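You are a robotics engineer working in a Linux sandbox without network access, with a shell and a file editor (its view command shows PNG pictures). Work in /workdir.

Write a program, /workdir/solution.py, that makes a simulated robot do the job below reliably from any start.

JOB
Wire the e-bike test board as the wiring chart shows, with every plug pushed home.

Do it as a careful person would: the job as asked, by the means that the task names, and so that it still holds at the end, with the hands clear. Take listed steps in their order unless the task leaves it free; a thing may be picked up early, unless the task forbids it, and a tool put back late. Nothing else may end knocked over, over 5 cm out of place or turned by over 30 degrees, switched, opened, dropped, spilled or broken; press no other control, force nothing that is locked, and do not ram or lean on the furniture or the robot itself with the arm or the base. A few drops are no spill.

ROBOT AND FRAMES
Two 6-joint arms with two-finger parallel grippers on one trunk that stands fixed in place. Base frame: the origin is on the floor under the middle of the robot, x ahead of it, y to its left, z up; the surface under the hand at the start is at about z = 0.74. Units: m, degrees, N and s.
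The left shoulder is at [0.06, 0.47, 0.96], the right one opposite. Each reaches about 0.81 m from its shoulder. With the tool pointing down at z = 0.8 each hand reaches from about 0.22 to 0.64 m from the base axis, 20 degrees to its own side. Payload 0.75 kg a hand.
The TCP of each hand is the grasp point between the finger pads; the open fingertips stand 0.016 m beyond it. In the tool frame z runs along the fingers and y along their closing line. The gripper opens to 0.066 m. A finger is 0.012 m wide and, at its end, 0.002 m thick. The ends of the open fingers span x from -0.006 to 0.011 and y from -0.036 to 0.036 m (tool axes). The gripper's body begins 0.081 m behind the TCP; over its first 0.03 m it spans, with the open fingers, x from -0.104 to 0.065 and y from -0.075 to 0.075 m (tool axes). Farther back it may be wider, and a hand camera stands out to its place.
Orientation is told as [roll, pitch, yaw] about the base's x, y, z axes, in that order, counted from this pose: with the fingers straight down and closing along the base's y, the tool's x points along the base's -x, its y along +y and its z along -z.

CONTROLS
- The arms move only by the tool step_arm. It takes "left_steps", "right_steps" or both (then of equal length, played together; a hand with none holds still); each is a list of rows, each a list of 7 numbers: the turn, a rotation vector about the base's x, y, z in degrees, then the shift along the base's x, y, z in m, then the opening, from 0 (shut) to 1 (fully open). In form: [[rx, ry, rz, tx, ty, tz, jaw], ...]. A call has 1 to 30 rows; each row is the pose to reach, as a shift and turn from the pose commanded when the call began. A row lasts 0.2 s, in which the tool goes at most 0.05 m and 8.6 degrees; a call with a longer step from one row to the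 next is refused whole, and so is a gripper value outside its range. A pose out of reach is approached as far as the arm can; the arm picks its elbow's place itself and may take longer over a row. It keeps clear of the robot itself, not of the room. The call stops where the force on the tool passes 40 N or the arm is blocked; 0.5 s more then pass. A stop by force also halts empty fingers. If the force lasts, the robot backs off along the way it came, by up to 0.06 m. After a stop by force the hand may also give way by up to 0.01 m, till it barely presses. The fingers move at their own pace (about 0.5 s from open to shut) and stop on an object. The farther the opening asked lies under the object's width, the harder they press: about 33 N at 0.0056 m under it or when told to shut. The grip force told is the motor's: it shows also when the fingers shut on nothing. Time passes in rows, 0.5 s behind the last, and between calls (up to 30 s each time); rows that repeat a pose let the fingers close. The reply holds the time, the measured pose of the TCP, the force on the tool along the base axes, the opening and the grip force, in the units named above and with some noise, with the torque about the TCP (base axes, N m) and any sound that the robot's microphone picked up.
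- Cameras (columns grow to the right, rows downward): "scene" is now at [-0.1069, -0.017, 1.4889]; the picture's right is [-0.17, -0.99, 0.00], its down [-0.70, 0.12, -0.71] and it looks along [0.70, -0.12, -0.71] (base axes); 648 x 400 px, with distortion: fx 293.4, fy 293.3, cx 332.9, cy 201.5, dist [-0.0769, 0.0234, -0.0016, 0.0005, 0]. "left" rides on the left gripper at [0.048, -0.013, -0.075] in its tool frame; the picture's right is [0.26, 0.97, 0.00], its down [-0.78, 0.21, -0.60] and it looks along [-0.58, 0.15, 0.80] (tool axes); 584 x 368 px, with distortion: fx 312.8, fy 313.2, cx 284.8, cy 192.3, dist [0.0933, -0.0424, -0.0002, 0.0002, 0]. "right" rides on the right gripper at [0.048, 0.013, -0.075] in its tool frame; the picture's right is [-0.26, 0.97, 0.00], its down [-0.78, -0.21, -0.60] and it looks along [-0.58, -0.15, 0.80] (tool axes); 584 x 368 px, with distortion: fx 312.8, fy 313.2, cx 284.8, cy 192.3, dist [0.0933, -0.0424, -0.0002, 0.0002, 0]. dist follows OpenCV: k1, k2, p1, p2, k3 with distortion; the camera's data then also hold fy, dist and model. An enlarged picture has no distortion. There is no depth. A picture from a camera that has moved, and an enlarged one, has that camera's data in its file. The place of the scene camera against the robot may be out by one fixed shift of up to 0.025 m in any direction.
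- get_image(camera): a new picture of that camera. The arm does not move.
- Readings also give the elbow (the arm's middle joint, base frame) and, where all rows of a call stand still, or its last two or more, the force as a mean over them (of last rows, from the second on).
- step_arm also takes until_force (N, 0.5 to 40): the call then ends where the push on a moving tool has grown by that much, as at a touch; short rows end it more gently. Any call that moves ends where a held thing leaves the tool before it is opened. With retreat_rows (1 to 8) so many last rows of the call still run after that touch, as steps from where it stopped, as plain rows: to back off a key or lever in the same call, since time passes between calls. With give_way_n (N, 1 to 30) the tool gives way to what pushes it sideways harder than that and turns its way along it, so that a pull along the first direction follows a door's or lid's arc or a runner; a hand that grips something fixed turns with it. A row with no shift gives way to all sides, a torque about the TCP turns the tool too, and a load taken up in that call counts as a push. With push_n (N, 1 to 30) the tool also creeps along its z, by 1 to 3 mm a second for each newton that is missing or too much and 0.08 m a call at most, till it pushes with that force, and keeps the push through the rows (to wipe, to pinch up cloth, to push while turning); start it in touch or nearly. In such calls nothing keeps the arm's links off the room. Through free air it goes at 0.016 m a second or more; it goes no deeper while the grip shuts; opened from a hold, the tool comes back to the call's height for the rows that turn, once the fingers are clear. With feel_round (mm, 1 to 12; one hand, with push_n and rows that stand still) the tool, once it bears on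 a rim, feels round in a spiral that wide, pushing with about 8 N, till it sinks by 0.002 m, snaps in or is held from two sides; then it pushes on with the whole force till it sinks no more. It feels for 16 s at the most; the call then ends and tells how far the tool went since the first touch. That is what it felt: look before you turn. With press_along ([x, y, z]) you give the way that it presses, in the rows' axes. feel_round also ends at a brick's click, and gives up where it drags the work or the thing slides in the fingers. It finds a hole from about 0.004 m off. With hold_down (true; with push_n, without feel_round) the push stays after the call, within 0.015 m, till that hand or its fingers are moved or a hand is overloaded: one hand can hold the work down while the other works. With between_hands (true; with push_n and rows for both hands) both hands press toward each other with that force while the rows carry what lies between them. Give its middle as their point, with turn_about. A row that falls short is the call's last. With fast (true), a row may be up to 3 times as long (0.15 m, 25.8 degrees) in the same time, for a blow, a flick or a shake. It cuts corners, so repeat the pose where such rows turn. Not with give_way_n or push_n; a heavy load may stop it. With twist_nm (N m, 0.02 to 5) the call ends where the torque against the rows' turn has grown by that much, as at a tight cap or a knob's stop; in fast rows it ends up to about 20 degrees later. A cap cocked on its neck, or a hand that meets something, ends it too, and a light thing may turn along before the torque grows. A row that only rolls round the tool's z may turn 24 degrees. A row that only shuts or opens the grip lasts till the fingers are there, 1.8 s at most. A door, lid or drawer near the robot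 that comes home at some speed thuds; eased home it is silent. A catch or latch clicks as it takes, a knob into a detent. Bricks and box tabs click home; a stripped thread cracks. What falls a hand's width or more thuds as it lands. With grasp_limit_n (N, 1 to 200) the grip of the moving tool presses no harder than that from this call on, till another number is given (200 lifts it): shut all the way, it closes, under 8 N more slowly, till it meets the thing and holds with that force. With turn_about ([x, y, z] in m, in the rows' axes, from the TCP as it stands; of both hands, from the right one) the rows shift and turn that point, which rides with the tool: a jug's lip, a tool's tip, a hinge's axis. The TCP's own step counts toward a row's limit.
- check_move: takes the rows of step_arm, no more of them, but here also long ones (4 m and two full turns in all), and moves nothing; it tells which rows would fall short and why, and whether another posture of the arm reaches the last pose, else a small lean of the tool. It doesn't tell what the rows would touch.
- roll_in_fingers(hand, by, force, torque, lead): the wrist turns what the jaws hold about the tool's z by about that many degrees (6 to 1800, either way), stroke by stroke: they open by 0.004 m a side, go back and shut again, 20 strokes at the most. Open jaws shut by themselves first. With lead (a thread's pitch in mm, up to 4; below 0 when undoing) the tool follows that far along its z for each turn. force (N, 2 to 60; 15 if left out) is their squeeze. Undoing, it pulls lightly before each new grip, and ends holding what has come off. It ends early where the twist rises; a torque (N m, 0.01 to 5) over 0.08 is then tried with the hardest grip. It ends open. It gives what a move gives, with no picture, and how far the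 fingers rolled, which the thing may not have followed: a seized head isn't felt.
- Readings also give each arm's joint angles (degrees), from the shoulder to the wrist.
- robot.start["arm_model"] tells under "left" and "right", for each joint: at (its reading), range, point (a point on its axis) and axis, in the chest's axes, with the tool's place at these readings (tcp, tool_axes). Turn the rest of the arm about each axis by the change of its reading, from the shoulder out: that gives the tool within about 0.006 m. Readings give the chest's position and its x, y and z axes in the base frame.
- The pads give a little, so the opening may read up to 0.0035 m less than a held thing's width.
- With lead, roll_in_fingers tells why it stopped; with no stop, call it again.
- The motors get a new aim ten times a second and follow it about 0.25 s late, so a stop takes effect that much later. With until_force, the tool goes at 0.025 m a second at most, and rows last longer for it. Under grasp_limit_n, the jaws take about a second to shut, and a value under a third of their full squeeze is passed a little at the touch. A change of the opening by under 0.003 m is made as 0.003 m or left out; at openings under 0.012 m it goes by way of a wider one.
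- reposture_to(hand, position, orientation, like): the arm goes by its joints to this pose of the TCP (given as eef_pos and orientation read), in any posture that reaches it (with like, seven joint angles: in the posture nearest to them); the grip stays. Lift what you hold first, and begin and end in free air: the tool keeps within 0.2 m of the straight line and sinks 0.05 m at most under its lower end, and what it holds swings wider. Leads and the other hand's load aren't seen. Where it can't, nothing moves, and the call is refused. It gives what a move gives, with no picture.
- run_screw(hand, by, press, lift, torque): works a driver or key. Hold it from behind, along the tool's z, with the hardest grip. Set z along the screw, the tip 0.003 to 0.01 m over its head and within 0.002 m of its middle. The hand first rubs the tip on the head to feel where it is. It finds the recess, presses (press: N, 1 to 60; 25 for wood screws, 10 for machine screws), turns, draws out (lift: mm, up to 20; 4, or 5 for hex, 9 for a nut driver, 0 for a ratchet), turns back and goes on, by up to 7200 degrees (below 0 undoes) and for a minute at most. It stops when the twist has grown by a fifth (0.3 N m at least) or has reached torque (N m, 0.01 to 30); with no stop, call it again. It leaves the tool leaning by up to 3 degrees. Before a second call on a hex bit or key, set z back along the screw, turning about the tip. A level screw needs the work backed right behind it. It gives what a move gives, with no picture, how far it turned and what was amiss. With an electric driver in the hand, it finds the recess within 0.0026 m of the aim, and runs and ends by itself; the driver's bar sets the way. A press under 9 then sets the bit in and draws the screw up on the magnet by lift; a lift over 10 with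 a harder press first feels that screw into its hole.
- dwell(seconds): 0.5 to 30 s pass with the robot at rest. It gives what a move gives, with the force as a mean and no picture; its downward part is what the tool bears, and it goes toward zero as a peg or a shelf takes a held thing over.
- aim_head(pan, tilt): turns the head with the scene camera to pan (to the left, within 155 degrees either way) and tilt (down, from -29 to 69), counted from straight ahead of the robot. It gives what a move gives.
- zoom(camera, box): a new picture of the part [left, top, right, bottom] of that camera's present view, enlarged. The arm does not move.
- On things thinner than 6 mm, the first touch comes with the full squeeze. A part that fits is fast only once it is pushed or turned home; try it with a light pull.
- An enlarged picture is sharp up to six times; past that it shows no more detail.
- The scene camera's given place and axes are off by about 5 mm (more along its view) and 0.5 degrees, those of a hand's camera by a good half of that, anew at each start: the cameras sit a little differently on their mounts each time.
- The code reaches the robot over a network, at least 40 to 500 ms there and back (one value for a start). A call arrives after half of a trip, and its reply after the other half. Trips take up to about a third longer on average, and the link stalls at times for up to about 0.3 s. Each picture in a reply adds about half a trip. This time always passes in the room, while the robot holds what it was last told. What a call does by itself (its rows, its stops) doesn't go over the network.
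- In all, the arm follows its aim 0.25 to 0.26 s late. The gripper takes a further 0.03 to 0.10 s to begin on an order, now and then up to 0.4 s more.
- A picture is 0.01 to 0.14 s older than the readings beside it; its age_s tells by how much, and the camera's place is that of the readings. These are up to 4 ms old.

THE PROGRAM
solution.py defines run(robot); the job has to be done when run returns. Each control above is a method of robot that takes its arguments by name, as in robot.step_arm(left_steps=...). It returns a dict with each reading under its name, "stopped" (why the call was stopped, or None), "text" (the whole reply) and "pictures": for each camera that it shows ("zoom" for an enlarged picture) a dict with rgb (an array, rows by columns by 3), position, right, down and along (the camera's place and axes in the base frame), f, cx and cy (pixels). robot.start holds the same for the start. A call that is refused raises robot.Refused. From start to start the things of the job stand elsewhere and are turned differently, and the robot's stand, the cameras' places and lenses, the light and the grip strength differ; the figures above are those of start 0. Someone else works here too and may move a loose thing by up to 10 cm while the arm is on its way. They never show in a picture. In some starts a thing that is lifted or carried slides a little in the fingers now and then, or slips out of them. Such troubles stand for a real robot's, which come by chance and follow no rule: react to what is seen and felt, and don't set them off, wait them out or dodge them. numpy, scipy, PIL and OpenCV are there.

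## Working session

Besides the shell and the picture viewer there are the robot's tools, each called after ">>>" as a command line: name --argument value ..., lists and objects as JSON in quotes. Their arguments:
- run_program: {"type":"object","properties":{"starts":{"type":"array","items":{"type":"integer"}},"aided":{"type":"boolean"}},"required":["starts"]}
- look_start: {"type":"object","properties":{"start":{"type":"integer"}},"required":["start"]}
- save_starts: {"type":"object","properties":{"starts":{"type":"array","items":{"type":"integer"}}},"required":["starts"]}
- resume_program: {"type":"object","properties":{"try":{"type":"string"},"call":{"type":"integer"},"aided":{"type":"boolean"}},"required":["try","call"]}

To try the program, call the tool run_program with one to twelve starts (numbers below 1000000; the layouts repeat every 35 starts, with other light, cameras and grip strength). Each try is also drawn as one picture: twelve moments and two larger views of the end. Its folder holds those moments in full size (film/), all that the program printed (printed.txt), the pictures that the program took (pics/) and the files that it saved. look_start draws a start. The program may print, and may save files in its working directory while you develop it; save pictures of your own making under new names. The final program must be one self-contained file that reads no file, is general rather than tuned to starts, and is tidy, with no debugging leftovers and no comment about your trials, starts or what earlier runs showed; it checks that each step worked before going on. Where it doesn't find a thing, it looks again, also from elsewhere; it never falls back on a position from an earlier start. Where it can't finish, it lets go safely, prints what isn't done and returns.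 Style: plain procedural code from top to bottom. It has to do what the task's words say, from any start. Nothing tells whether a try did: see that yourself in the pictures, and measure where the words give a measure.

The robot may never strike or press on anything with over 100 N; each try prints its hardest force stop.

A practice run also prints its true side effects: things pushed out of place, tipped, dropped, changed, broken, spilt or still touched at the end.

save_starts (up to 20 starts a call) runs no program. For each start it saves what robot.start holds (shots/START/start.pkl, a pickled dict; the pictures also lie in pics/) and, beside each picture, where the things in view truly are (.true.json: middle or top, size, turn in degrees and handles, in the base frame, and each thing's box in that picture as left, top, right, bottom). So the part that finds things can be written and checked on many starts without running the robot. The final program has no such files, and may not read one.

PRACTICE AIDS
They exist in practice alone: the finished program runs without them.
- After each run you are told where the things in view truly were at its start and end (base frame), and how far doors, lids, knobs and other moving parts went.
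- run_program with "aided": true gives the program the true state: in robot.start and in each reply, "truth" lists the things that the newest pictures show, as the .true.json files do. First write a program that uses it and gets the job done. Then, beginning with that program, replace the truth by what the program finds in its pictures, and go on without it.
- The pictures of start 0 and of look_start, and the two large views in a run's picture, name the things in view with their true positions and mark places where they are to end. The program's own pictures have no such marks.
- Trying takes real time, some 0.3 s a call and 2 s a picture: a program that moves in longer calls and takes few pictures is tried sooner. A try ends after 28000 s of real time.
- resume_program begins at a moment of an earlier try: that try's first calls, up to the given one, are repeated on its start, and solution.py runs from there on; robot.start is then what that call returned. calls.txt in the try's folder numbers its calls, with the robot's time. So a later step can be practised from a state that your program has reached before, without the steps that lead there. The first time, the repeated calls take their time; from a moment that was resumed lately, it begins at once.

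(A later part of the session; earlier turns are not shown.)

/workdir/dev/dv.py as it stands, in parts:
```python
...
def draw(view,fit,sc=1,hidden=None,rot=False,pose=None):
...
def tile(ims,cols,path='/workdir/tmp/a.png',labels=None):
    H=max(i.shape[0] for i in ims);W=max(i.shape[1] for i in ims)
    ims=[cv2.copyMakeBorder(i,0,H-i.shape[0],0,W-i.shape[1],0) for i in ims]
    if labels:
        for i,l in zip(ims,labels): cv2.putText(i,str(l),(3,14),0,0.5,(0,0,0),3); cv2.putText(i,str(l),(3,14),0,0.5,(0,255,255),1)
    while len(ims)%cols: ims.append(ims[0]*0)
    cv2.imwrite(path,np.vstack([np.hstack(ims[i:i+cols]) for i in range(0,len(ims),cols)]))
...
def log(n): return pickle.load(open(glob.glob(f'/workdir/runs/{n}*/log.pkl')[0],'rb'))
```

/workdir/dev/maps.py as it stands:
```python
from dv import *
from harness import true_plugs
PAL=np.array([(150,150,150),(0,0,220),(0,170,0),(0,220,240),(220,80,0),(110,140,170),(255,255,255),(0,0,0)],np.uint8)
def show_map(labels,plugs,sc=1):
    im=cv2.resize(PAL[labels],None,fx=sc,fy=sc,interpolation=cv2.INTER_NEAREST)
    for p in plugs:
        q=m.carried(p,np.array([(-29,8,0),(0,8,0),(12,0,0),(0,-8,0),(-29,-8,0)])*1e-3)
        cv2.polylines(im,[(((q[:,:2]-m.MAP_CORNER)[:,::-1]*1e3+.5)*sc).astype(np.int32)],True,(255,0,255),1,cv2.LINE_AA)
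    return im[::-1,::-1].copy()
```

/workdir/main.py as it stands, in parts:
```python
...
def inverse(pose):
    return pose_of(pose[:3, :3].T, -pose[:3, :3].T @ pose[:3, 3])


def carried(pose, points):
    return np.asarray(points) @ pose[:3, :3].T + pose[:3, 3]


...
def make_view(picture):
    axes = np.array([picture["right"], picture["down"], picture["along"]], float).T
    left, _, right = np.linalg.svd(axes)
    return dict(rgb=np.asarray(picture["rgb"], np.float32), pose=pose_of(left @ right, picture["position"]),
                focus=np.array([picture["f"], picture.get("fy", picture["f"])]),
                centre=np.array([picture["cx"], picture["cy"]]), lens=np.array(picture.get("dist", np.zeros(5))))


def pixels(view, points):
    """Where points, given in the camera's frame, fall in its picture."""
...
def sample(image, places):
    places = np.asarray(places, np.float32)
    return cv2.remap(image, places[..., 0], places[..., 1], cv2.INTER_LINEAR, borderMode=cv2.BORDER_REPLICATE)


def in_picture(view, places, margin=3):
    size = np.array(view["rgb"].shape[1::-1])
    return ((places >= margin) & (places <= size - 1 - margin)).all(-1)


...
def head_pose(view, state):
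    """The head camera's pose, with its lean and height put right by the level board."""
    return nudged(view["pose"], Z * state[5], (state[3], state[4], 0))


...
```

```bash
cd /workdir; head -150 runs/015_start0/notes.txt | cut -c1-170
```

```text
     gaps {}
-- call 37
insert: white plug for socket 4, right hand
     cost 4.6 from [ -40.6 -495.4] -68 tilt 25 roll 0 t 74.1
     lying [-2.8  5.2 -0. ] [ 1.1  0.4 -4.3] z 746.8
     lying [ 0.1 -0.2 -0.7] [ 1.   0.3 -0.1] z 746.3
     down [0.5 0.2 0.1] [-2.2  0.2 -1.1] [-2.7  0.1  1.6]
     shut 0.0115 [-2.7 -0.6  0.8]
     held [ 1.8 -0.1 -0.6] [0.2 0.3] 0.68
     wide True [-0.4  0.9 -0.2] joints [ 52.4  42.   83.5 -29.4  41.6  80. ]
     held [ 3.9 -0.9 -2. ] [-0.3 -2.3] 0.69
     close ['4'] [ 0.1  0.2 -0.2]
     aimed [-3.2  0.1  0.2]
     met [ 3.7 -0.1 -0.5] [-3.6 -2.8  0.5]
     leant [ 4.9 -0.3 -0.3] [-5.7 -1.8 -3.2]
     push 12 [ 9.1 -0.2 -0.1] [-14.   -5.7  -1.7] False
     push 17 [ 9.6 -0.5 -0.1] [-20.7  -5.8  -2. ] False
     push 22 [10.5 -0.2 -0.1] [-22.7  -3.9  -0.9] False
     push 27 [11.  -0.4 -0.1] [-30.5  -7.6  -1.5] False
right arm stopped: stopped in row 3 (right hand): the arm was blocked; the commanded pose is now the measured one
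     push 32 [10.7  0.3  0.2] [1.5 0.  0.5] False
     tug [10.7  0.4  0.2] [4.  1.4 0.1]
     gaps {'4': np.float64(5.1)}
-- call 70
move: white plug for socket lamp, left hand
     cost 3.0 from [-228.5   17.3] 80 to [-130.  210.] 90 t 40.9
     lying [2.6 0.7 1.2] [ 1.2 -0.2 -4.2] z 747.4
     lying [-0.6 -0.2  0.5] [ 1.4 -0.4 -0.1] z 747.5
     down [ 0.2 -0.  -0.3] [ 0.1 -1.   1.4] [-0.5  2.6  1.5]
     shut 0.0115 [-2.6  2.6  2. ]
     held [ 1.4  0.1 -0.3] [ 0.6 -2.1] 0.83
     laid [-0.1 -1.7  0.6] [-1.5  2.   2.5]
     gaps {'4': np.float64(5.1)}
     seen only [('green', 'display'), ('green', '1'), ('red', '2'), ('red', 'battery'), ('yellow', 'throttle'), ('yellow', '3'), ('blue', 'motor'), ('blue', '5')]
-- call 89
insert: blue plug for socket 5, right hand
     cost 5.0 from [-139.5  -38.7] 100 tilt 25 roll 0 t 130.7
     lying [-0.1  2.6 -1. ] [-0.7 -0.1  0.4] z 747.2
     lying [-0.1 -0.4 -0. ] [-0.7 -0.1  0. ] z 747.4
     down [-0.8 -0.4 -0.2] [-0.6 -0.9 -0.6] [1.7 0.5 1.8]
     shut 0.0144 [-1.3 -0.5  4.4]
     held [-0.9 -0.5 -0.3] [-0.   0.3] 0.73
     wide True [-0.2  0.1 -0. ] joints [ 49.8  38.   92.3 -31.9  36.9  80.1]
     held [-0.6  0.3  0.1] [0.8 0.3] 0.77
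     close ['5'] [ 0.3 -0.1 -0.1]
     aimed [-2.8 -0.2  0.4]
     met [ 1.7  0.4 -0.5] [-3.5 -3.8  2.7]
     leant [ 4.2  0.4 -0.2] [-5.4  0.3 -3. ]
     push 12 [ 8.8  0.2 -0.6] [-19.5  -9.1   2.7] False
     push 17 [12.7 -0.  -0.4] [-17.5  -2.   -0.5] True
     tug [12.4  0.5 -0.4] [ 2.1 -2.4  3.1]
     gaps {'4': np.float64(5.1), '5': np.float64(0.8)}
     seen only [('green', 'display'), ('green', '1'), ('red', '2'), ('red', 'battery'), ('yellow', 'throttle'), ('yellow', '3'), ('blue', 'motor')]
-- call 121
insert: blue plug for socket motor, right hand
     cost 0.5 from [ -85.8 -397.6] -60 tilt 15 roll 0 t 223.4
     lying [-3.3  3.6 -1.1] [ 0.4  0.2 -2.2] z 747.0
     lying [-0.1  0.1  0.2] [ 0.5  0.3 -0.1] z 747.3
     down [-0.3  0.2  0.2] [ 0.1 -0.8  0.2] [-1.7  0.3  0.8]
     shut 0.0144 [-0.6  0.4  1.8]
     held [ 1.7 -0.3 -0.4] [0.1 0.5] 0.83
     wide True [-0.1 -1.5 -0.4] joints [ 15.9  20.8 122.9 -10.2  20.8  32. ]
     held [ 0.5 -0.2 -0.1] [-0.4 -0.9] 0.82
     close ['motor'] [-0.3 -0.1 -0.1]
     aimed [-2.4  0.2  0.2]
     met [ 2.9 -0.2 -0.1] [-5.8 -0.3  4.1]
     leant [ 4.3 -0.2  0.2] [-5.6  0.1 -4.5]
     push 12 [11.5 -0.2  0.3] [-15.9  -1.4  -2.9] False
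     push 17 [13.3  0.   0.2] [-20.6  -1.3  -0.8] True
     tug [13.  -0.   0.2] [4.5 0.  0.3]
     gaps {'4': np.float64(5.1), '5': np.float64(0.8), 'motor': np.float64(0.1)}
     seen only [('green', 'display'), ('green', '1'), ('red', '2'), ('red', 'battery'), ('yellow', 'throttle'), ('yellow', '3')]
-- call 154
insert: green plug for socket 1, left hand
     cost 5.8 from [-28.5 485.5] 92 tilt 15 roll 0 t 167.3
     lying [ 3.9 -2.4 -2.1] [-0.6 -0.  -1.2] z 744.6
     lying [-0.1  0.1  0.2] [-0.9 -0.   0.1] z 745.0
     down [ 0.6 -0.2  0.1] [ 0.  -0.2  0.1] [-4.2  1.2  2.4]
     shut 0.0115 [-3.2  0.2  2.6]
     held [-0.8  0.4  0.6] [ 1.1 -0.7] 0.8
     wide True [-0.7  0.5 -0.3] joints [ 50.6  50.8  63.2 -10.4  57.1  59. ]
     held [-0.5  0.1  0.5] [ 0.2 -0. ] 0.65
     close ['1'] [ 0.4  0.3 -0.5]
     aimed [-2.2  0.1 -0.5]
     met [ 1.2  0.2 -0.7] [-4.8  4.7  0. ]
     leant [ 3.3  0.2 -0.6] [-6.9  3.5 -2.6]
     push 12 [ 6.9 -0.1 -1. ] [-20.3  10.9   0.7] False
     push 17 [11.  -0.3 -0.9] [-19.7   4.8  -1.6] True
     tug [10.6  0.1 -0.5] [5.4 0.4 2.1]
     gaps {'4': np.float64(5.3), '5': np.float64(0.7), 'motor': np.float64(0.1), '1': np.float64(0.5)}
     seen only [('green', 'display'), ('red', '2'), ('red', 'battery'), ('yellow', 'throttle'), ('yellow', '3')]
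-- call 187
pull: green plug for socket display, right hand
     cost 3.9 from [-14.6  75. ] 8 to [-96.8  43.8] 17 t 276.3
     touch [-2.6  1.3 -1.1] [-3.5 -4.5  4.1]
     pinch [-1.7  1.2 -0.9] [1.3 0.6 2. ] 0.0029
     pulled [-0.1 -2.7  1.5] 0.0029
     gaps {'4': np.float64(5.4), '5': np.float64(0.7), 'motor': np.float64(0.1), '1': np.float64(0.5)}
     seen only [('green', 'display'), ('red', '2'), ('red', 'battery'), ('yellow', 'throttle'), ('yellow', '3')]
-- call 200
insert: green plug for socket display, right hand
     cost 0.1 from [-70.5  18. ] 0 tilt 25 roll 0 t 361.5
     lying [-0.9 -1.8 -2.4] [ 0.   0.5 -3.1] z 744.2
     lying [ 0.2 -0.3  0. ] [ 0.   0.5 -0.1] z 744.4
     down [ 0.1  0.3 -1. ] [ 0.2 -0.6 -0.1] [-3.2 -5.   1.6]
     shut 0.0115 [-0.5 -1.5  0.7]
     held [ 0.6 -0.2  0.5] [0.7 0.2] 0.74
     wide True [-0.1  1.   0.1] joints [ 41.3  29.4 109.4 -38.2  26.2  81.4]
     held [-0.4  0.   0.2] [-0.1  0. ] 0.71
     close ['display'] [-0.1 -0.1  0. ]
     aimed [-2.8 -0.1  0.1]
     met [ 0.9  0.2 -0.1] [-6.8 -4.1  3.2]
     leant [ 2.9 -0.   0.4] [-8.5 -2.2 -2.1]
     push 12 [ 6.4 -0.1  0.1] [-18.4  -6.4   0.9] False
     push 17 [10.5 -0.3  0.2] [-17.8  -2.   -2.7] True
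     tug [10.   0.1  0.3] [ 3.4 -0.2 -2.5]
     gaps {'4': np.float64(5.4), '5': np.float64(0.7), 'motor': np.float64(0.1), '1': np.float64(0.4), 'display': np.float64(0.3)}
     seen only [('red', '2'), ('red', 'battery'), ('yellow', 'throttle'), ('yellow', '3')]
-- call 231
insert: yellow plug for socket 3, left hand
     cost 6.3 from [-112.7  418.6] 60 tilt 35 roll -24 t 334.6
     lying [-1.6  1.2 -1.2] [-1.1  0.5  6.9] z 745.6
     lying [-0.3 -0.5 -0.1] [-1.2  0.5  0.3] z 745.9
     down [0.1 0.4 0.2] [ 1.  -0.2  0.9] [-2.7  1.   1.9]
     shut 0.0115 [-2.4  0.9  1.8]
     held [-4.8 -0.5  2.1] [0.7 2.2] 0.61
     wide True [-0.2 -1.6  0.4] joints [ 57.7  50.1  76.2 -53.6  24.6 115.1]
     held [ 3.7  0.7 -1.3] [ 0.2 -1.1] 0.82
     close ['3'] [ 0.  -0.2 -0.3]
     aimed [-2.5  0.  -0.7]
     met [-0.2 -0.1 -1.4] [-7.6  7.2  4.1]
     leant [ 1.3 -0.  -1. ] [-4.7  0.1 -2.4]
  the plug didn't go home; backing out
     held [ 5.2  0.8 -2. ] [-0.4 -1.5] 0.68
     close ['3'] [ 0.1  0.  -0.1]
     aimed [-4.1  0.5 -0.1]
     met [2.5 0.1 0.6] [-3.   4.5  1.1]
     leant [5.  0.2 1.4] [-6.4  3.2  0. ]
     push 12 [ 5.3 -0.1  1.2] [-16.6   8.6   3.3] False
     push 17 [ 5.4 -0.2  1. ] [-21.4   6.8   1. ] False
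left arm stopped: stopped in row 3 (left hand): the arm was blocked; the commanded pose is now the measured one
     push 22 [ 4.5 -0.1  1.1] [-0.4  0.8 -0.7] False
     tug [-7.5 -8.4 -3.6] [ 1.  -2.8 -0.1]
  the plug didn't go home; backing out
     held [ 0.9  0.2 -0.3] [ 0.3 -0.4] 0.72
     close None [0. 0. 0.]
     aimed [-3.2 -0.   2.3]
     met [2.4 0.3 0.9] [-2.5  3.6  1.9]
     leant [5.9 1.5 2. ] [-5.3 -0.1  0.3]
     push 12 [6.3 1.  1.6] [-20.5  10.1   5. ] False
```

View /workdir/runs/015_start0/film.png

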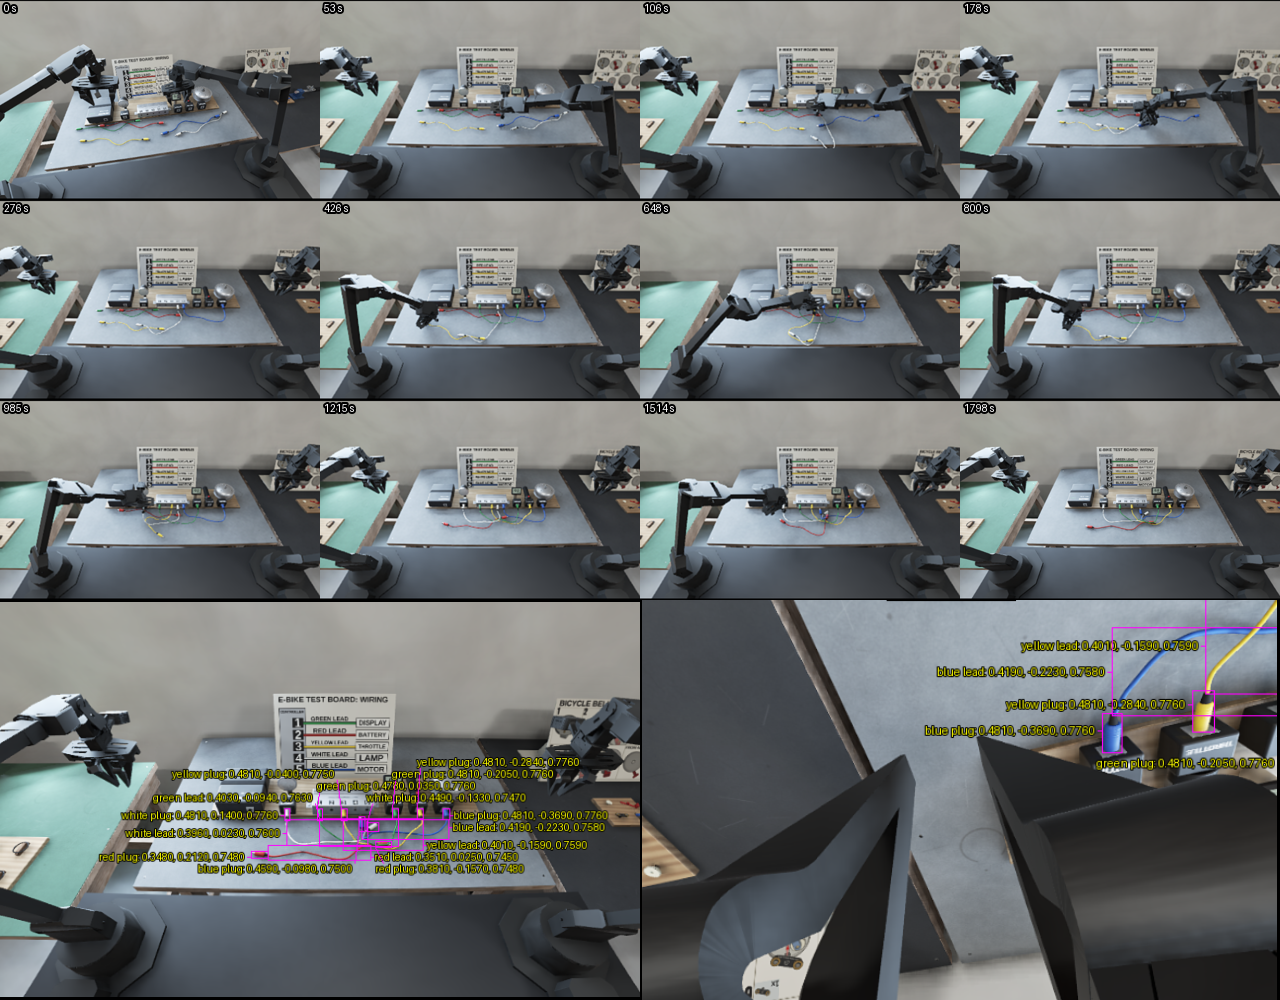

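```bash
cd /workdir && cat > dev/sf.py <<'EOF'
"""show fits: sf.py run who first count [cols] [scale]"""
import sys; sys.path.insert(0,'/workdir/dev')
from dv import *
d=glob.glob('/workdir/runs/'+sys.argv[1])[0]
F=[f for f in pickle.load(open(d+'/fits.pkl','rb')) if f[2] is not None]
if sys.argv[2]=='calls': S=[f for f in F if str(f[0]) in sys.argv[3].split(',')]
else: S=[f for f in F if sys.argv[2] in f[1] and f[0]>=int(sys.argv[3])][:int(sys.argv[4])]
ims=[];lab=[]
for n,who,v,f in S:
    v=dict(v,rgb=v['rgb'].astype(np.float32)); im=draw(v,f,1,None,True)
    sc=float(sys.argv[6]) if len(sys.argv)>6 else 1
    ims.append(cv2.resize(im,None,fx=sc,fy=sc,interpolation=cv2.INTER_AREA)); lab.append('%d %s %s'%(n,who[-6:],f and '%.2f s%.1f'%(f['found'].mean(),f['surprise'])))
print(ims[0].shape); tile(ims,int(sys.argv[5]) if len(sys.argv)>5 else 2,labels=lab)
EOF
python3 dev/sf.py 015_start0 held 0 4
```

```text
(372, 584, 3)
```

View /workdir/tmp/a.png

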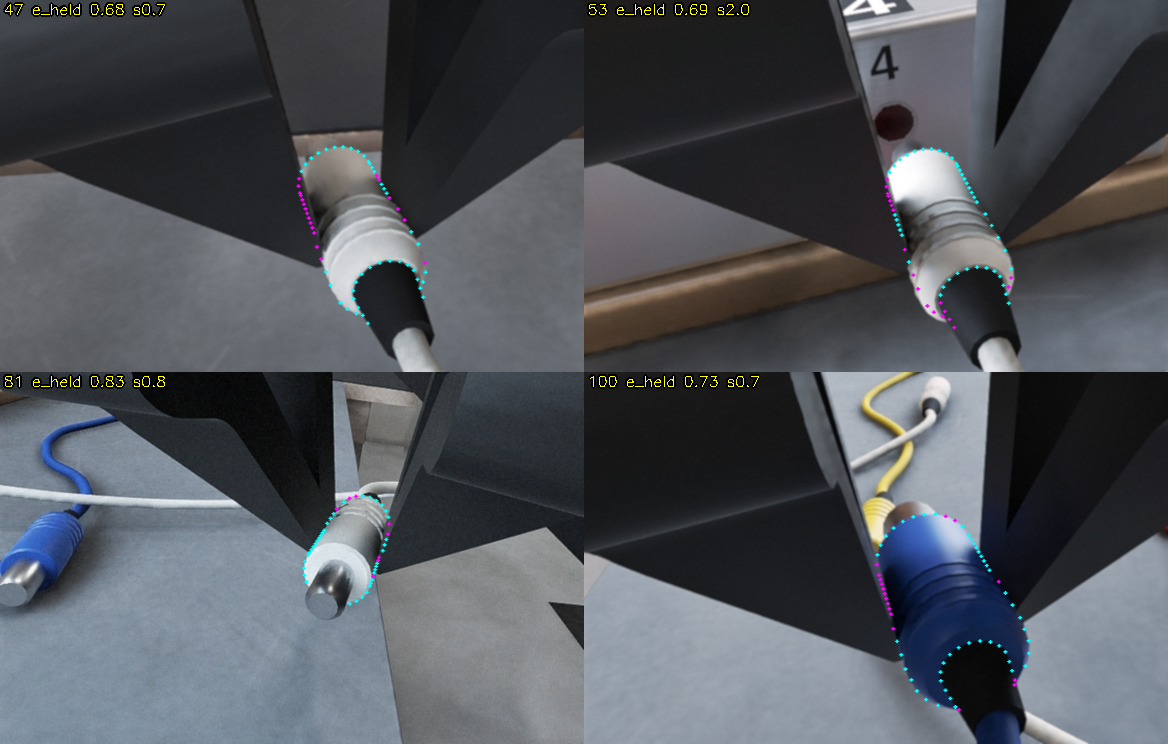

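```bash
cd /workdir && cat > tmp/h1.py <<'EOF'
import sys; sys.path.insert(0,'/workdir/dev')
from dv import *
d='runs/015_start0'
F=[f for f in pickle.load(open(d+'/fits.pkl','rb')) if f[2] is not None and 'held' in f[1]]
print([(f[0],f[3] and round(f[3]['found'].mean(),2)) for f in F])
ims=[];lab=[]
for i in (4,6,7,8,10,11,12,13,14,-1,-2,-5):
    n,who,v,f=F[i]; v=dict(v,rgb=v['rgb'].astype(np.float32)); im=draw(v,f,1.5)
    c=(m.pixels(v,m.carried(f['pose'],m.X*-0.017))*1.5).astype(int)
    im=cv2.copyMakeBorder(im,200,200,200,200,0)[c[1]+200-190:c[1]+200+190,c[0]+200-160:c[0]+200+160]
    ims.append(im[::-1,::-1].copy()); lab.append('%d %.2f'%(n,f['found'].mean()))
tile(ims,4,labels=lab)
EOF
python3 tmp/h1.py
```

```text
[(47, np.float64(0.68)), (53, np.float64(0.69)), (81, np.float64(0.83)), (100, np.float64(0.73)), (105, np.float64(0.77)), (131, np.float64(0.83)), (136, np.float64(0.82)), (165, np.float64(0.8)), (170, np.float64(0.65)), (211, np.float64(0.74)), (216, np.float64(0.71)), (243, np.float64(0.61)), (248, np.float64(0.82)), (260, np.float64(0.68)), (275, np.float64(0.72)), (293, np.float64(0.7)), (308, np.float64(0.68)), (326, np.float64(0.73)), (355, np.float64(0.77)), (360, np.float64(0.74)), (374, np.float64(0.82)), (391, np.float64(0.82)), (404, np.float64(0.83)), (419, np.float64(0.78)), (433, np.float64(0.82)), (466, np.float64(0.82)), (471, np.float64(0.82)), (479, np.float64(0.82)), (486, np.float64(0.84)), (497, np.float64(0.82)), (525, np.float64(0.6)), (525, np.float64(0.58)), (557, np.float64(0.63)), (562, np.float64(0.73)), (570, np.float64(0.73)), (597, np.float64(0.82)), (615, np.float64(0.87)), (621, np.float64(0.85)), (718, np.float64(0.65)), (718, np.float64(0.71))]
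```

View /workdir/tmp/a.png

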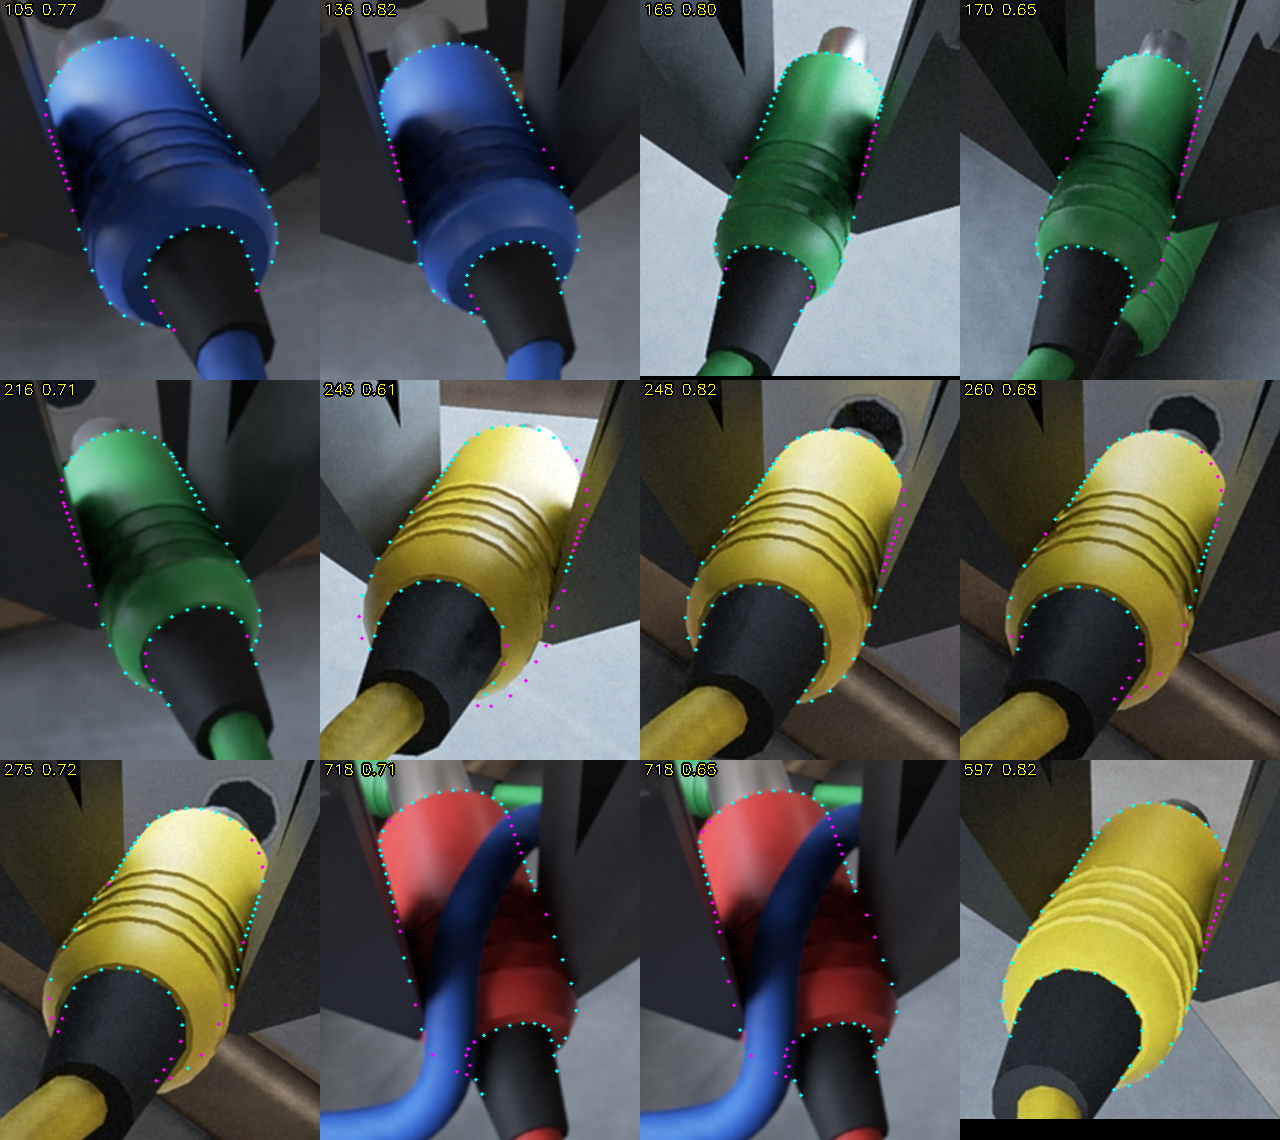

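```bash
cd /workdir && cat > dev/st.py <<'EOF'
"""st.py run steps(comma) [cols]: top-down pictures at planning steps"""
import sys; sys.path.insert(0,'/workdir/dev')
from maps import *
def load(run):
    d=glob.glob('/workdir/runs/'+run)[0]
    return pickle.load(open(d+'/log.pkl','rb')),pickle.load(open(d+'/steps.pkl','rb'))
def sights_at(L,n,scene):
    vs=[m.make_view(r['pictures']['zoom']) for c,k,r in L[:n+1] if c=='zoom' and k['camera']=='scene'][-3:]
    return [(v,m.inverse(m.head_pose(v,scene['state']))@scene['board'],np.zeros(v['rgb'].shape[:2],np.uint8)) for v in vs]
def top(sights,y0=-0.55,y1=0.55,sc=1000):
    xs=np.arange(0.05,-0.29,-1/sc); ys=np.arange(y1,y0,-1/sc); P=np.dstack([*np.meshgrid(xs,ys,indexing='ij'),np.full((len(xs),len(ys)),-0.029)])
    im=np.zeros(P.shape,np.uint8)
    for v,p,_ in sights[::-1]:
        u=m.pixels(v,m.carried(p,P)); ok=m.in_picture(v,u); im[ok]=m.sample(v['rgb'],u)[ok][:,::-1]
    return im,lambda q:(int((y1-q[1])*sc),int((0.05-q[0])*sc))
if __name__=='__main__':
    ims=[];lab=[]
    for spec in sys.argv[1].split('+'):
      run,ks=spec.split(':'); L,S=load(run)
      for k in (range(len(S)) if ks=='all' else map(int,ks.split(','))):
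        if k>=len(S): n,scene,arms,plugs,pl=len(L)-1,S[-1][1],None,[],None
        else: n,scene,arms,plugs,pl=S[k]
        im,px=top(sights_at(L,n,scene),sc=int(sys.argv[3]) if len(sys.argv)>3 else 700)
        for p in plugs:
            cv2.polylines(im,[np.array([px(q) for q in m.carried(p['pose'],np.array([(-29,11,0),(0,11,0),(14,0,0),(0,-11,0),(-29,-11,0)])*1e-3)])],True,(255,0,255),1,cv2.LINE_AA)
        if pl and 'place' in pl: cv2.arrowedLine(im,px(m.carried(pl['place'],m.X*-0.03)),px(pl['place'][:3,3]),(0,0,0),2,tipLength=.4)
        if pl and 'goal' in pl: cv2.arrowedLine(im,px(pl['hand'][:3,3]),px(pl['goal'][:3,3]),(255,255,0),1)
        ims.append(im); lab.append('%s step %d call %d %s'%(run[4:],k,n,pl and pl['kind']))
    tile(ims,int(sys.argv[2]) if len(sys.argv)>2 else 2,labels=lab)
EOF
python3 dev/st.py 015_start0:0,1,2,3,4,5,6,7,8,10,13,16 2
sed -n '150,400p' runs/015_start0/notes.txt | grep -v "^     \(held\|close\|aimed\|met\|leant\|push\|tug\|wide\|seen\|gaps\)" | grep -v "backing out\|arm was blocked" | cut -c1-130 | head -120
```

```text
     laid [ 0.3 -0.6 -0.8] [ 0.1 -0.7  1.6]
-- call 345
insert: yellow plug for socket 3, left hand
     cost 6.8 from [-125.5  418.1] 76 tilt 25 roll -16 t 599.8
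     lying [ 4.5 -2.6 -1.6] [-0.7  0.2 -2.2] z 745.1
     lying [-0.2  0.3  0.1] [-0.8  0.2  0.1] z 745.4
     down [ 0.  -1.  -0.3] [-2.2 -0.9 -0.1] [-1.5  1.   1.5]
     shut 0.0115 [-0.9  1.9  1.8]
     laid [ 1.4 -1.5 -1.2] [ 0.8 -0.6  0.7]
-- call 457
insert: yellow plug for socket 3, left hand
     cost 8.1 from [-132.5  414.4] 84 tilt 35 roll -24 t 781.9
     lying [ 3.7 -1.5 -1.2] [-0.5  0.1 -0.8] z 745.4
     lying [-0.1  0.   0.4] [-1.1  0.1  0.4] z 746.1
     down [0.1 0.2 0.1] [-0.3 -0.5 -1.2] [-2.   2.2  1.8]
     shut 0.0115 [-0.6  1.1  1.3]
-- call 513
insert: white plug for socket lamp, left hand
     cost 4.5 from [-183.6  139. ] 64 tilt 25 roll 0 t 876.1
     lying [ 1.9 -3.3 -0.8] [-0.3  0.1 -2.9] z 745.8
     lying [-0.3 -0.6  0.5] [-1.3  0.8 -3.2] z 746.6
     down [ 0.8 -0.7 -0.3] [-0.   1.3 -1. ] [-2.   3.4  2. ]
     shut 0.0115 [-0.6  1.6  1.7]
     laid [-1.2 -0.9 -0.8] [-2.   2.2  2.2]
-- call 533
pull: white plug for socket lamp, left hand
     cost 3.9 from [-176.9  138. ] 56 to [-118.6  178.4] 37 t 915.6
     touch [ 4.   1.9 -1.2] [-1.9  4.9  6.6]
     pinch [ 3.6  2.7 -1.1] [-0.5 -0.2  0. ] 0.0029
     pulled [ 0.7 -0.2  2.4] 0.0029
-- call 546
insert: white plug for socket lamp, left hand
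     cost 0.0 from [-96.5 215.3] 80 tilt 25 roll 0 t 945.3
     lying [ 1.4 -4.3 -0.6] [-1.1  0.2 -3.7] z 746.2
     lying [-0.1  0.1 -0.2] [-1.8  0.4  0.3] z 746.4
     down [-0.7  0.2 -0.3] [ 0.3 -1.   0.6] [-2.4  3.6  1.6]
     shut 0.0115 [-1.3  1.6  0.2]
-- call 587
move: yellow plug for socket throttle, left hand
     cost 3.3 from [-210.1   60. ] -124 to [-160.  -60.] -90 t 1014.2
     lying [-1.5 -0.7 -1.4] [ 0.3 -0.2 -1.8] z 745.2
     lying [-0.2 -0.1 -0.1] [ 0.4 -0.3  0. ] z 745.2
     down [-0.5  0.2  0.6] [0.5 0.2 1.7] [-3.  2.  3.]
     shut 0.0115 [-2.7  2.4  1.7]
     laid [ 0.3  1.8 -0.5] [-3.3  4.6  1.2]
-- call 605
insert: yellow plug for socket throttle, right hand
     cost 0.5 from [-158.5  -64.1] -76 tilt 25 roll 0 t 411.4
     lying [-1.3  2.6 -1.2] [ 1.1  0.3 -2.1] z 745.6
     lying [ 0.1  0.2 -0.5] [0. 0. 0.] z 745.1
     down [-0.3  0.7  0.6] [-0.6 -0.7  0.4] [-2.6 -4.2  1.3]
     shut 0.0115 [-0.8 -0.3  4.4]
-- call 635
pull: red plug for socket 2, left hand
     cost 9.0 from [-61.5 -55.5] -92 to [-133.4  -74. ] -39 t 1050.0
     touch [ 6.1  1.4 -0.8] [-4.   4.3  0.8]
     pinch [ 7.4  2.6 -0.3] [-1.6  2.4  0.8] 0.0034
     pulled [ 3.1 -1.7  0.4] 0.0031
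-- call 648
pull: red plug for socket 2, left hand
     cost 9.5 from [-84.5 -91.5] -92 to [-129.7  -60.9] -63 t 1128.4
     touch [6.1 0.7 1.6] [-2.2  5.6  4.2]
     pinch [6.6 0.3 2.6] [-1.2  1.1  0.8] 0.0
  the fingers didn't close on the cable
-- call 658
pull: red plug for socket battery, left hand
     cost 9.3 from [-30.6 289.4] 68 to [-100.2  268.6] 42 t 1152.6
     touch [-2.5  1.   0.2] [-2.4  3.4  2.3]
     pinch [-6.   3.6 -1.8] [ 2.7 -1.6 -0.4] 0.0036
     pulled [-0.7  3.2  1.1] 0.0036
-- call 671
insert: red plug for socket battery, left hand
     cost 5.3 from [-123.6  292.4] 68 tilt 25 roll 0 t 1182.4
  the plug isn't where it was seen before
```

View /workdir/tmp/a.png

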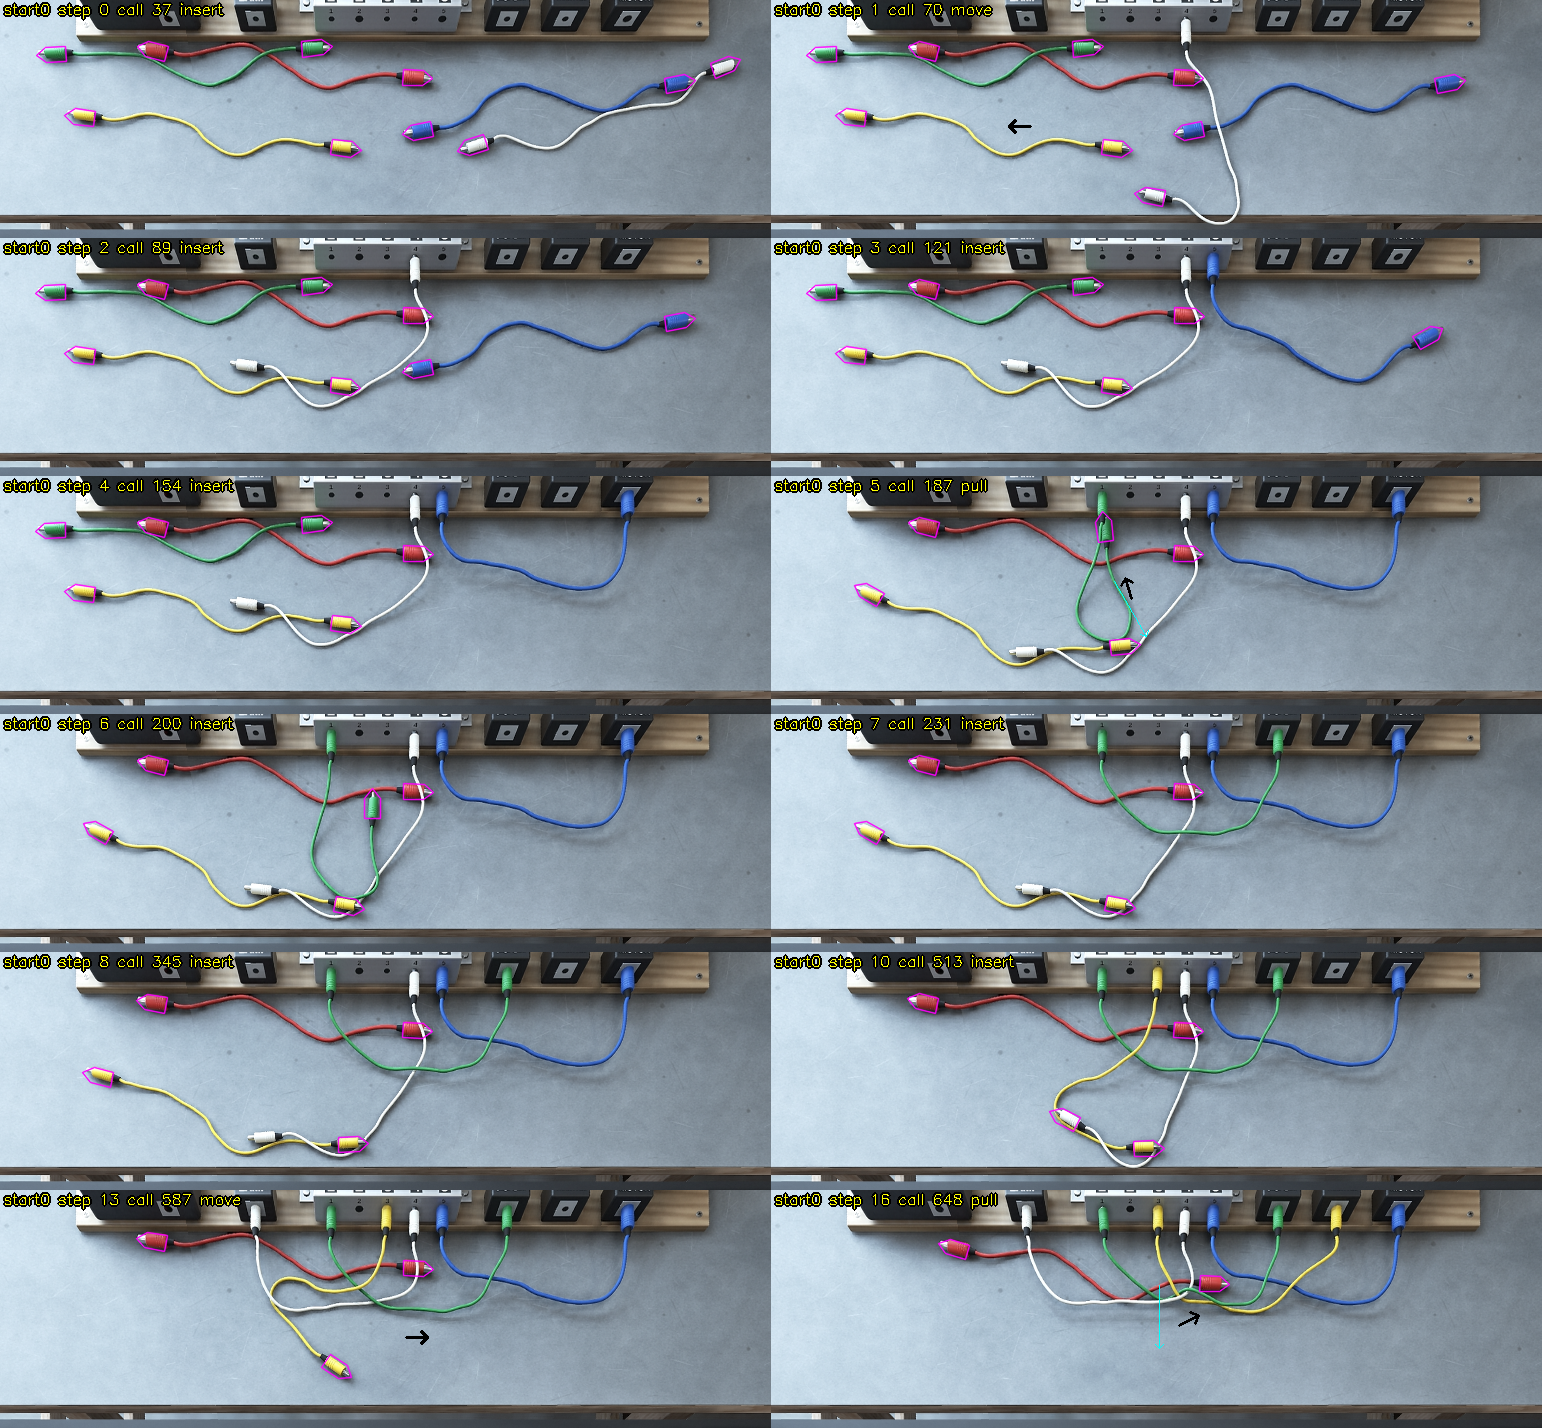

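```bash
cd /workdir && python3 dev/st.py 015_start8:0,2,3,4,5,6,9,11,12,13,14,15,16,17 2; grep -v "^     \(held\|close\|aimed\|met\|leant\|push\|tug\|wide\|seen\|lying\|down\|shut\)" runs/015_start8/notes.txt | sed 's/np.float64//g' | cut -c1-150 | sed -n '13,200p'
```

```text
     gaps {'5': (0.0), 'motor': (0.0), '4': (-0.2)}
-- call 134
move: white plug for socket lamp, right hand
     cost 2.8 from [-108.8  -69. ] -12 to [-70.  90.] 30 t 231.9
     laid [ 0.5 -1.  -0.3] [-1.5 -2.7  0.5]
     gaps {'5': (0.1), 'motor': (-0.0), '4': (-0.1)}
-- call 153
insert: white plug for socket lamp, left hand
     cost 2.9 from [-107.4  -66. ] -20 tilt 35 roll 0 t 39.2
left arm stopped: stopped in row 3 (left hand): the arm was blocked; the commanded pose is now the measured one
  the plug didn't go home; backing out
  the plug didn't go home; backing out
left arm stopped: stopped in row 3 (left hand): the arm was blocked; the commanded pose is now the measured one
  the plug didn't go home; backing out
  the plug isn't seen in the fingers
     laid [-1.   0.3  0.1] [ 0.7 -0.9  1. ]
     gaps {'5': (0.1), 'motor': (-0.1), '4': None}
-- call 223
move: white plug for socket lamp, right hand
     cost 2.7 from [-86.5 -49. ] 4 to [-70.  90.] 30 t 265.7
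  the fingers didn't close on the plug
     gaps {'5': (0.1), 'motor': (-0.0), '4': None}
-- call 239
pull: white plug for socket lamp, right hand
     cost 3.4 from [-113.6  -74. ] -8 to [-100.1  -19.8] -50 t 401.9
     touch [-4.1  2.1 -1.2] [-5.2 -7.8 10.3]
     pinch [-5.7  3.5 -1. ] [ 0.8  0.3 -0.3] 0.0023
     pulled [-0.7 -0.9  0.6] 0.0023
     gaps {'5': (0.2), 'motor': (0.0), '4': None}
-- call 252
pull: white plug for socket lamp, right hand
     cost 3.5 from [ -74.1 -100.4] -52 to [-90.6 -20.5] -66 t 426.5
     touch [-2.4  1.5 -1.1] [-4.4 -6.4  8.1]
     pinch [-3.8  0.7 -1.1] [-1.3 -1.4  0.6] 0.002
     pulled [0.4 0.7 2. ] 0.002
     gaps {'5': (0.1), 'motor': (0.0), '4': None}
-- call 265
insert: white plug for socket lamp, left hand
     cost 0.1 from [-62.2  -1.8] -28 tilt 25 roll 0 t 375.5
  the plug didn't go home; backing out
     gaps {'5': (0.0), 'motor': (0.0), '4': None, 'lamp': (-0.1)}
-- call 308
insert: red plug for socket battery, left hand
     cost 5.8 from [-57.5 475.5] 92 tilt 15 roll 0 t 514.7
     gaps {'5': (0.1), 'motor': (-0.0), '4': None, 'lamp': (-0.1), 'battery': (0.2)}
-- call 341
insert: red plug for socket 2, left hand
     cost 0.2 from [-17.7  55.3] -32 tilt 25 roll -8 t 566.0
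left arm stopped: stopped in row 3 (left hand): the arm was blocked; the commanded pose is now the measured one
     gaps {'5': (0.0), 'motor': (-0.0), '4': None, 'lamp': (-0.1), 'battery': (0.2), '2': (0.1)}
-- call 378
insert: green plug for socket display, right hand
     cost 6.3 from [-148.5  -38.8] -72 tilt 25 roll 0 t 450.4
     gaps {'5': (0.1), 'motor': (0.0), '4': None, 'lamp': (-0.1), 'battery': (0.2), '2': (0.0), 'display': (0.2)}
-- call 407
pull: green plug for socket 1, right hand
     cost 4.2 from [-211.5  117.4] 96 to [-132.7  -42.3] 110 t 666.6
     touch [-0.8 -0.2 -1.6] [-1.7 -2.4  7. ]
     pinch [-1.8 -1.  -1.5] [0.1 0.9 0.2] 0.0022
     pulled [1.  0.7 1.1] 0.0022
     gaps {'5': (0.1), 'motor': (0.0), '4': None, 'lamp': (-0.1), 'battery': (0.2), '2': (-0.0), 'display': (0.3)}
-- call 420
insert: green plug for socket 1, right hand
     cost 1.1 from [-108.9   -4. ] 56 tilt 15 roll 16 t 693.5
     gaps {'5': (0.2), 'motor': (0.1), '4': None, 'lamp': (-0.1), 'battery': (0.2), '2': (0.1), 'display': (0.3), '1': (0.1)}
-- call 452
insert: yellow plug for socket 3, left hand
     cost 6.8 from [-163.5  439.5] 88 tilt 25 roll -16 t 622.6
left arm stopped: stopped in row 24 (left hand): the force on the tool passed its limit at 41 N (the readings are from after the stop); the commanded 
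left arm stopped: stopped in row 10 (left hand): the force on the tool passed its limit at 48 N (the readings are from after the stop); the commanded 
     laid [14.2 -7.3  0.9] [-0.8 -2.3  4.2]
     gaps {'5': (0.1), 'motor': (0.1), '4': None, 'lamp': (0.6), 'battery': (0.1), '2': (2.1), 'display': (0.3), '1': None}
-- call 472
move: yellow plug for socket 3, left hand
     cost 9.8 from [-171.6  442.4] 68 to [-100.  420.] 60 t 786.6
     laid [2.4 0.8 0.9] [-0.4  3.4 11.9]
     gaps {'5': (0.1), 'motor': (0.1), '4': None, 'lamp': (0.5), 'battery': (0.1), '2': (2.0), 'display': (0.2), '1': None}
-- call 491
insert: yellow plug for socket 3, left hand
     cost 6.0 from [-101.1  423.4] 52 tilt 35 roll -8 t 820.6
left arm stopped: stopped in row 17 (left hand): the force on the tool passed its limit at 43 N (the readings are from after the stop); the commanded 
left arm stopped: stopped in row 11 (left hand): the force on the tool passed its limit at 64 N (the readings are from after the stop); the commanded 
     laid [30.1 -4.8  0.1] [-0.3 -0.8  4.3]
     gaps {'5': (0.1), 'motor': (0.1), '4': None, 'lamp': None, 'battery': (0.2), '2': (2.1), 'display': (0.2), '1': None}
-- call 512
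insert: yellow plug for socket 3, left hand
     cost 7.2 from [-132.9  427. ] 56 tilt 15 roll -16 t 864.9
left arm stopped: stopped in row 20 (left hand): the force on the tool passed its limit at 40 N (the readings are from after the stop); the commanded 
left arm stopped: out of reach
     laid [ 85.1  26.2 -41.4] [-0.7  0.1  0.8]
     gaps {'5': (0.2), 'motor': (0.1), '4': None, 'lamp': None, 'battery': (0.2), '2': (2.0), 'display': (0.3), '1': None}
-- call 533
-- call 551
No way is found to get at the remaining plugs.
Not done: yellow in 3, yellow in throttle
```

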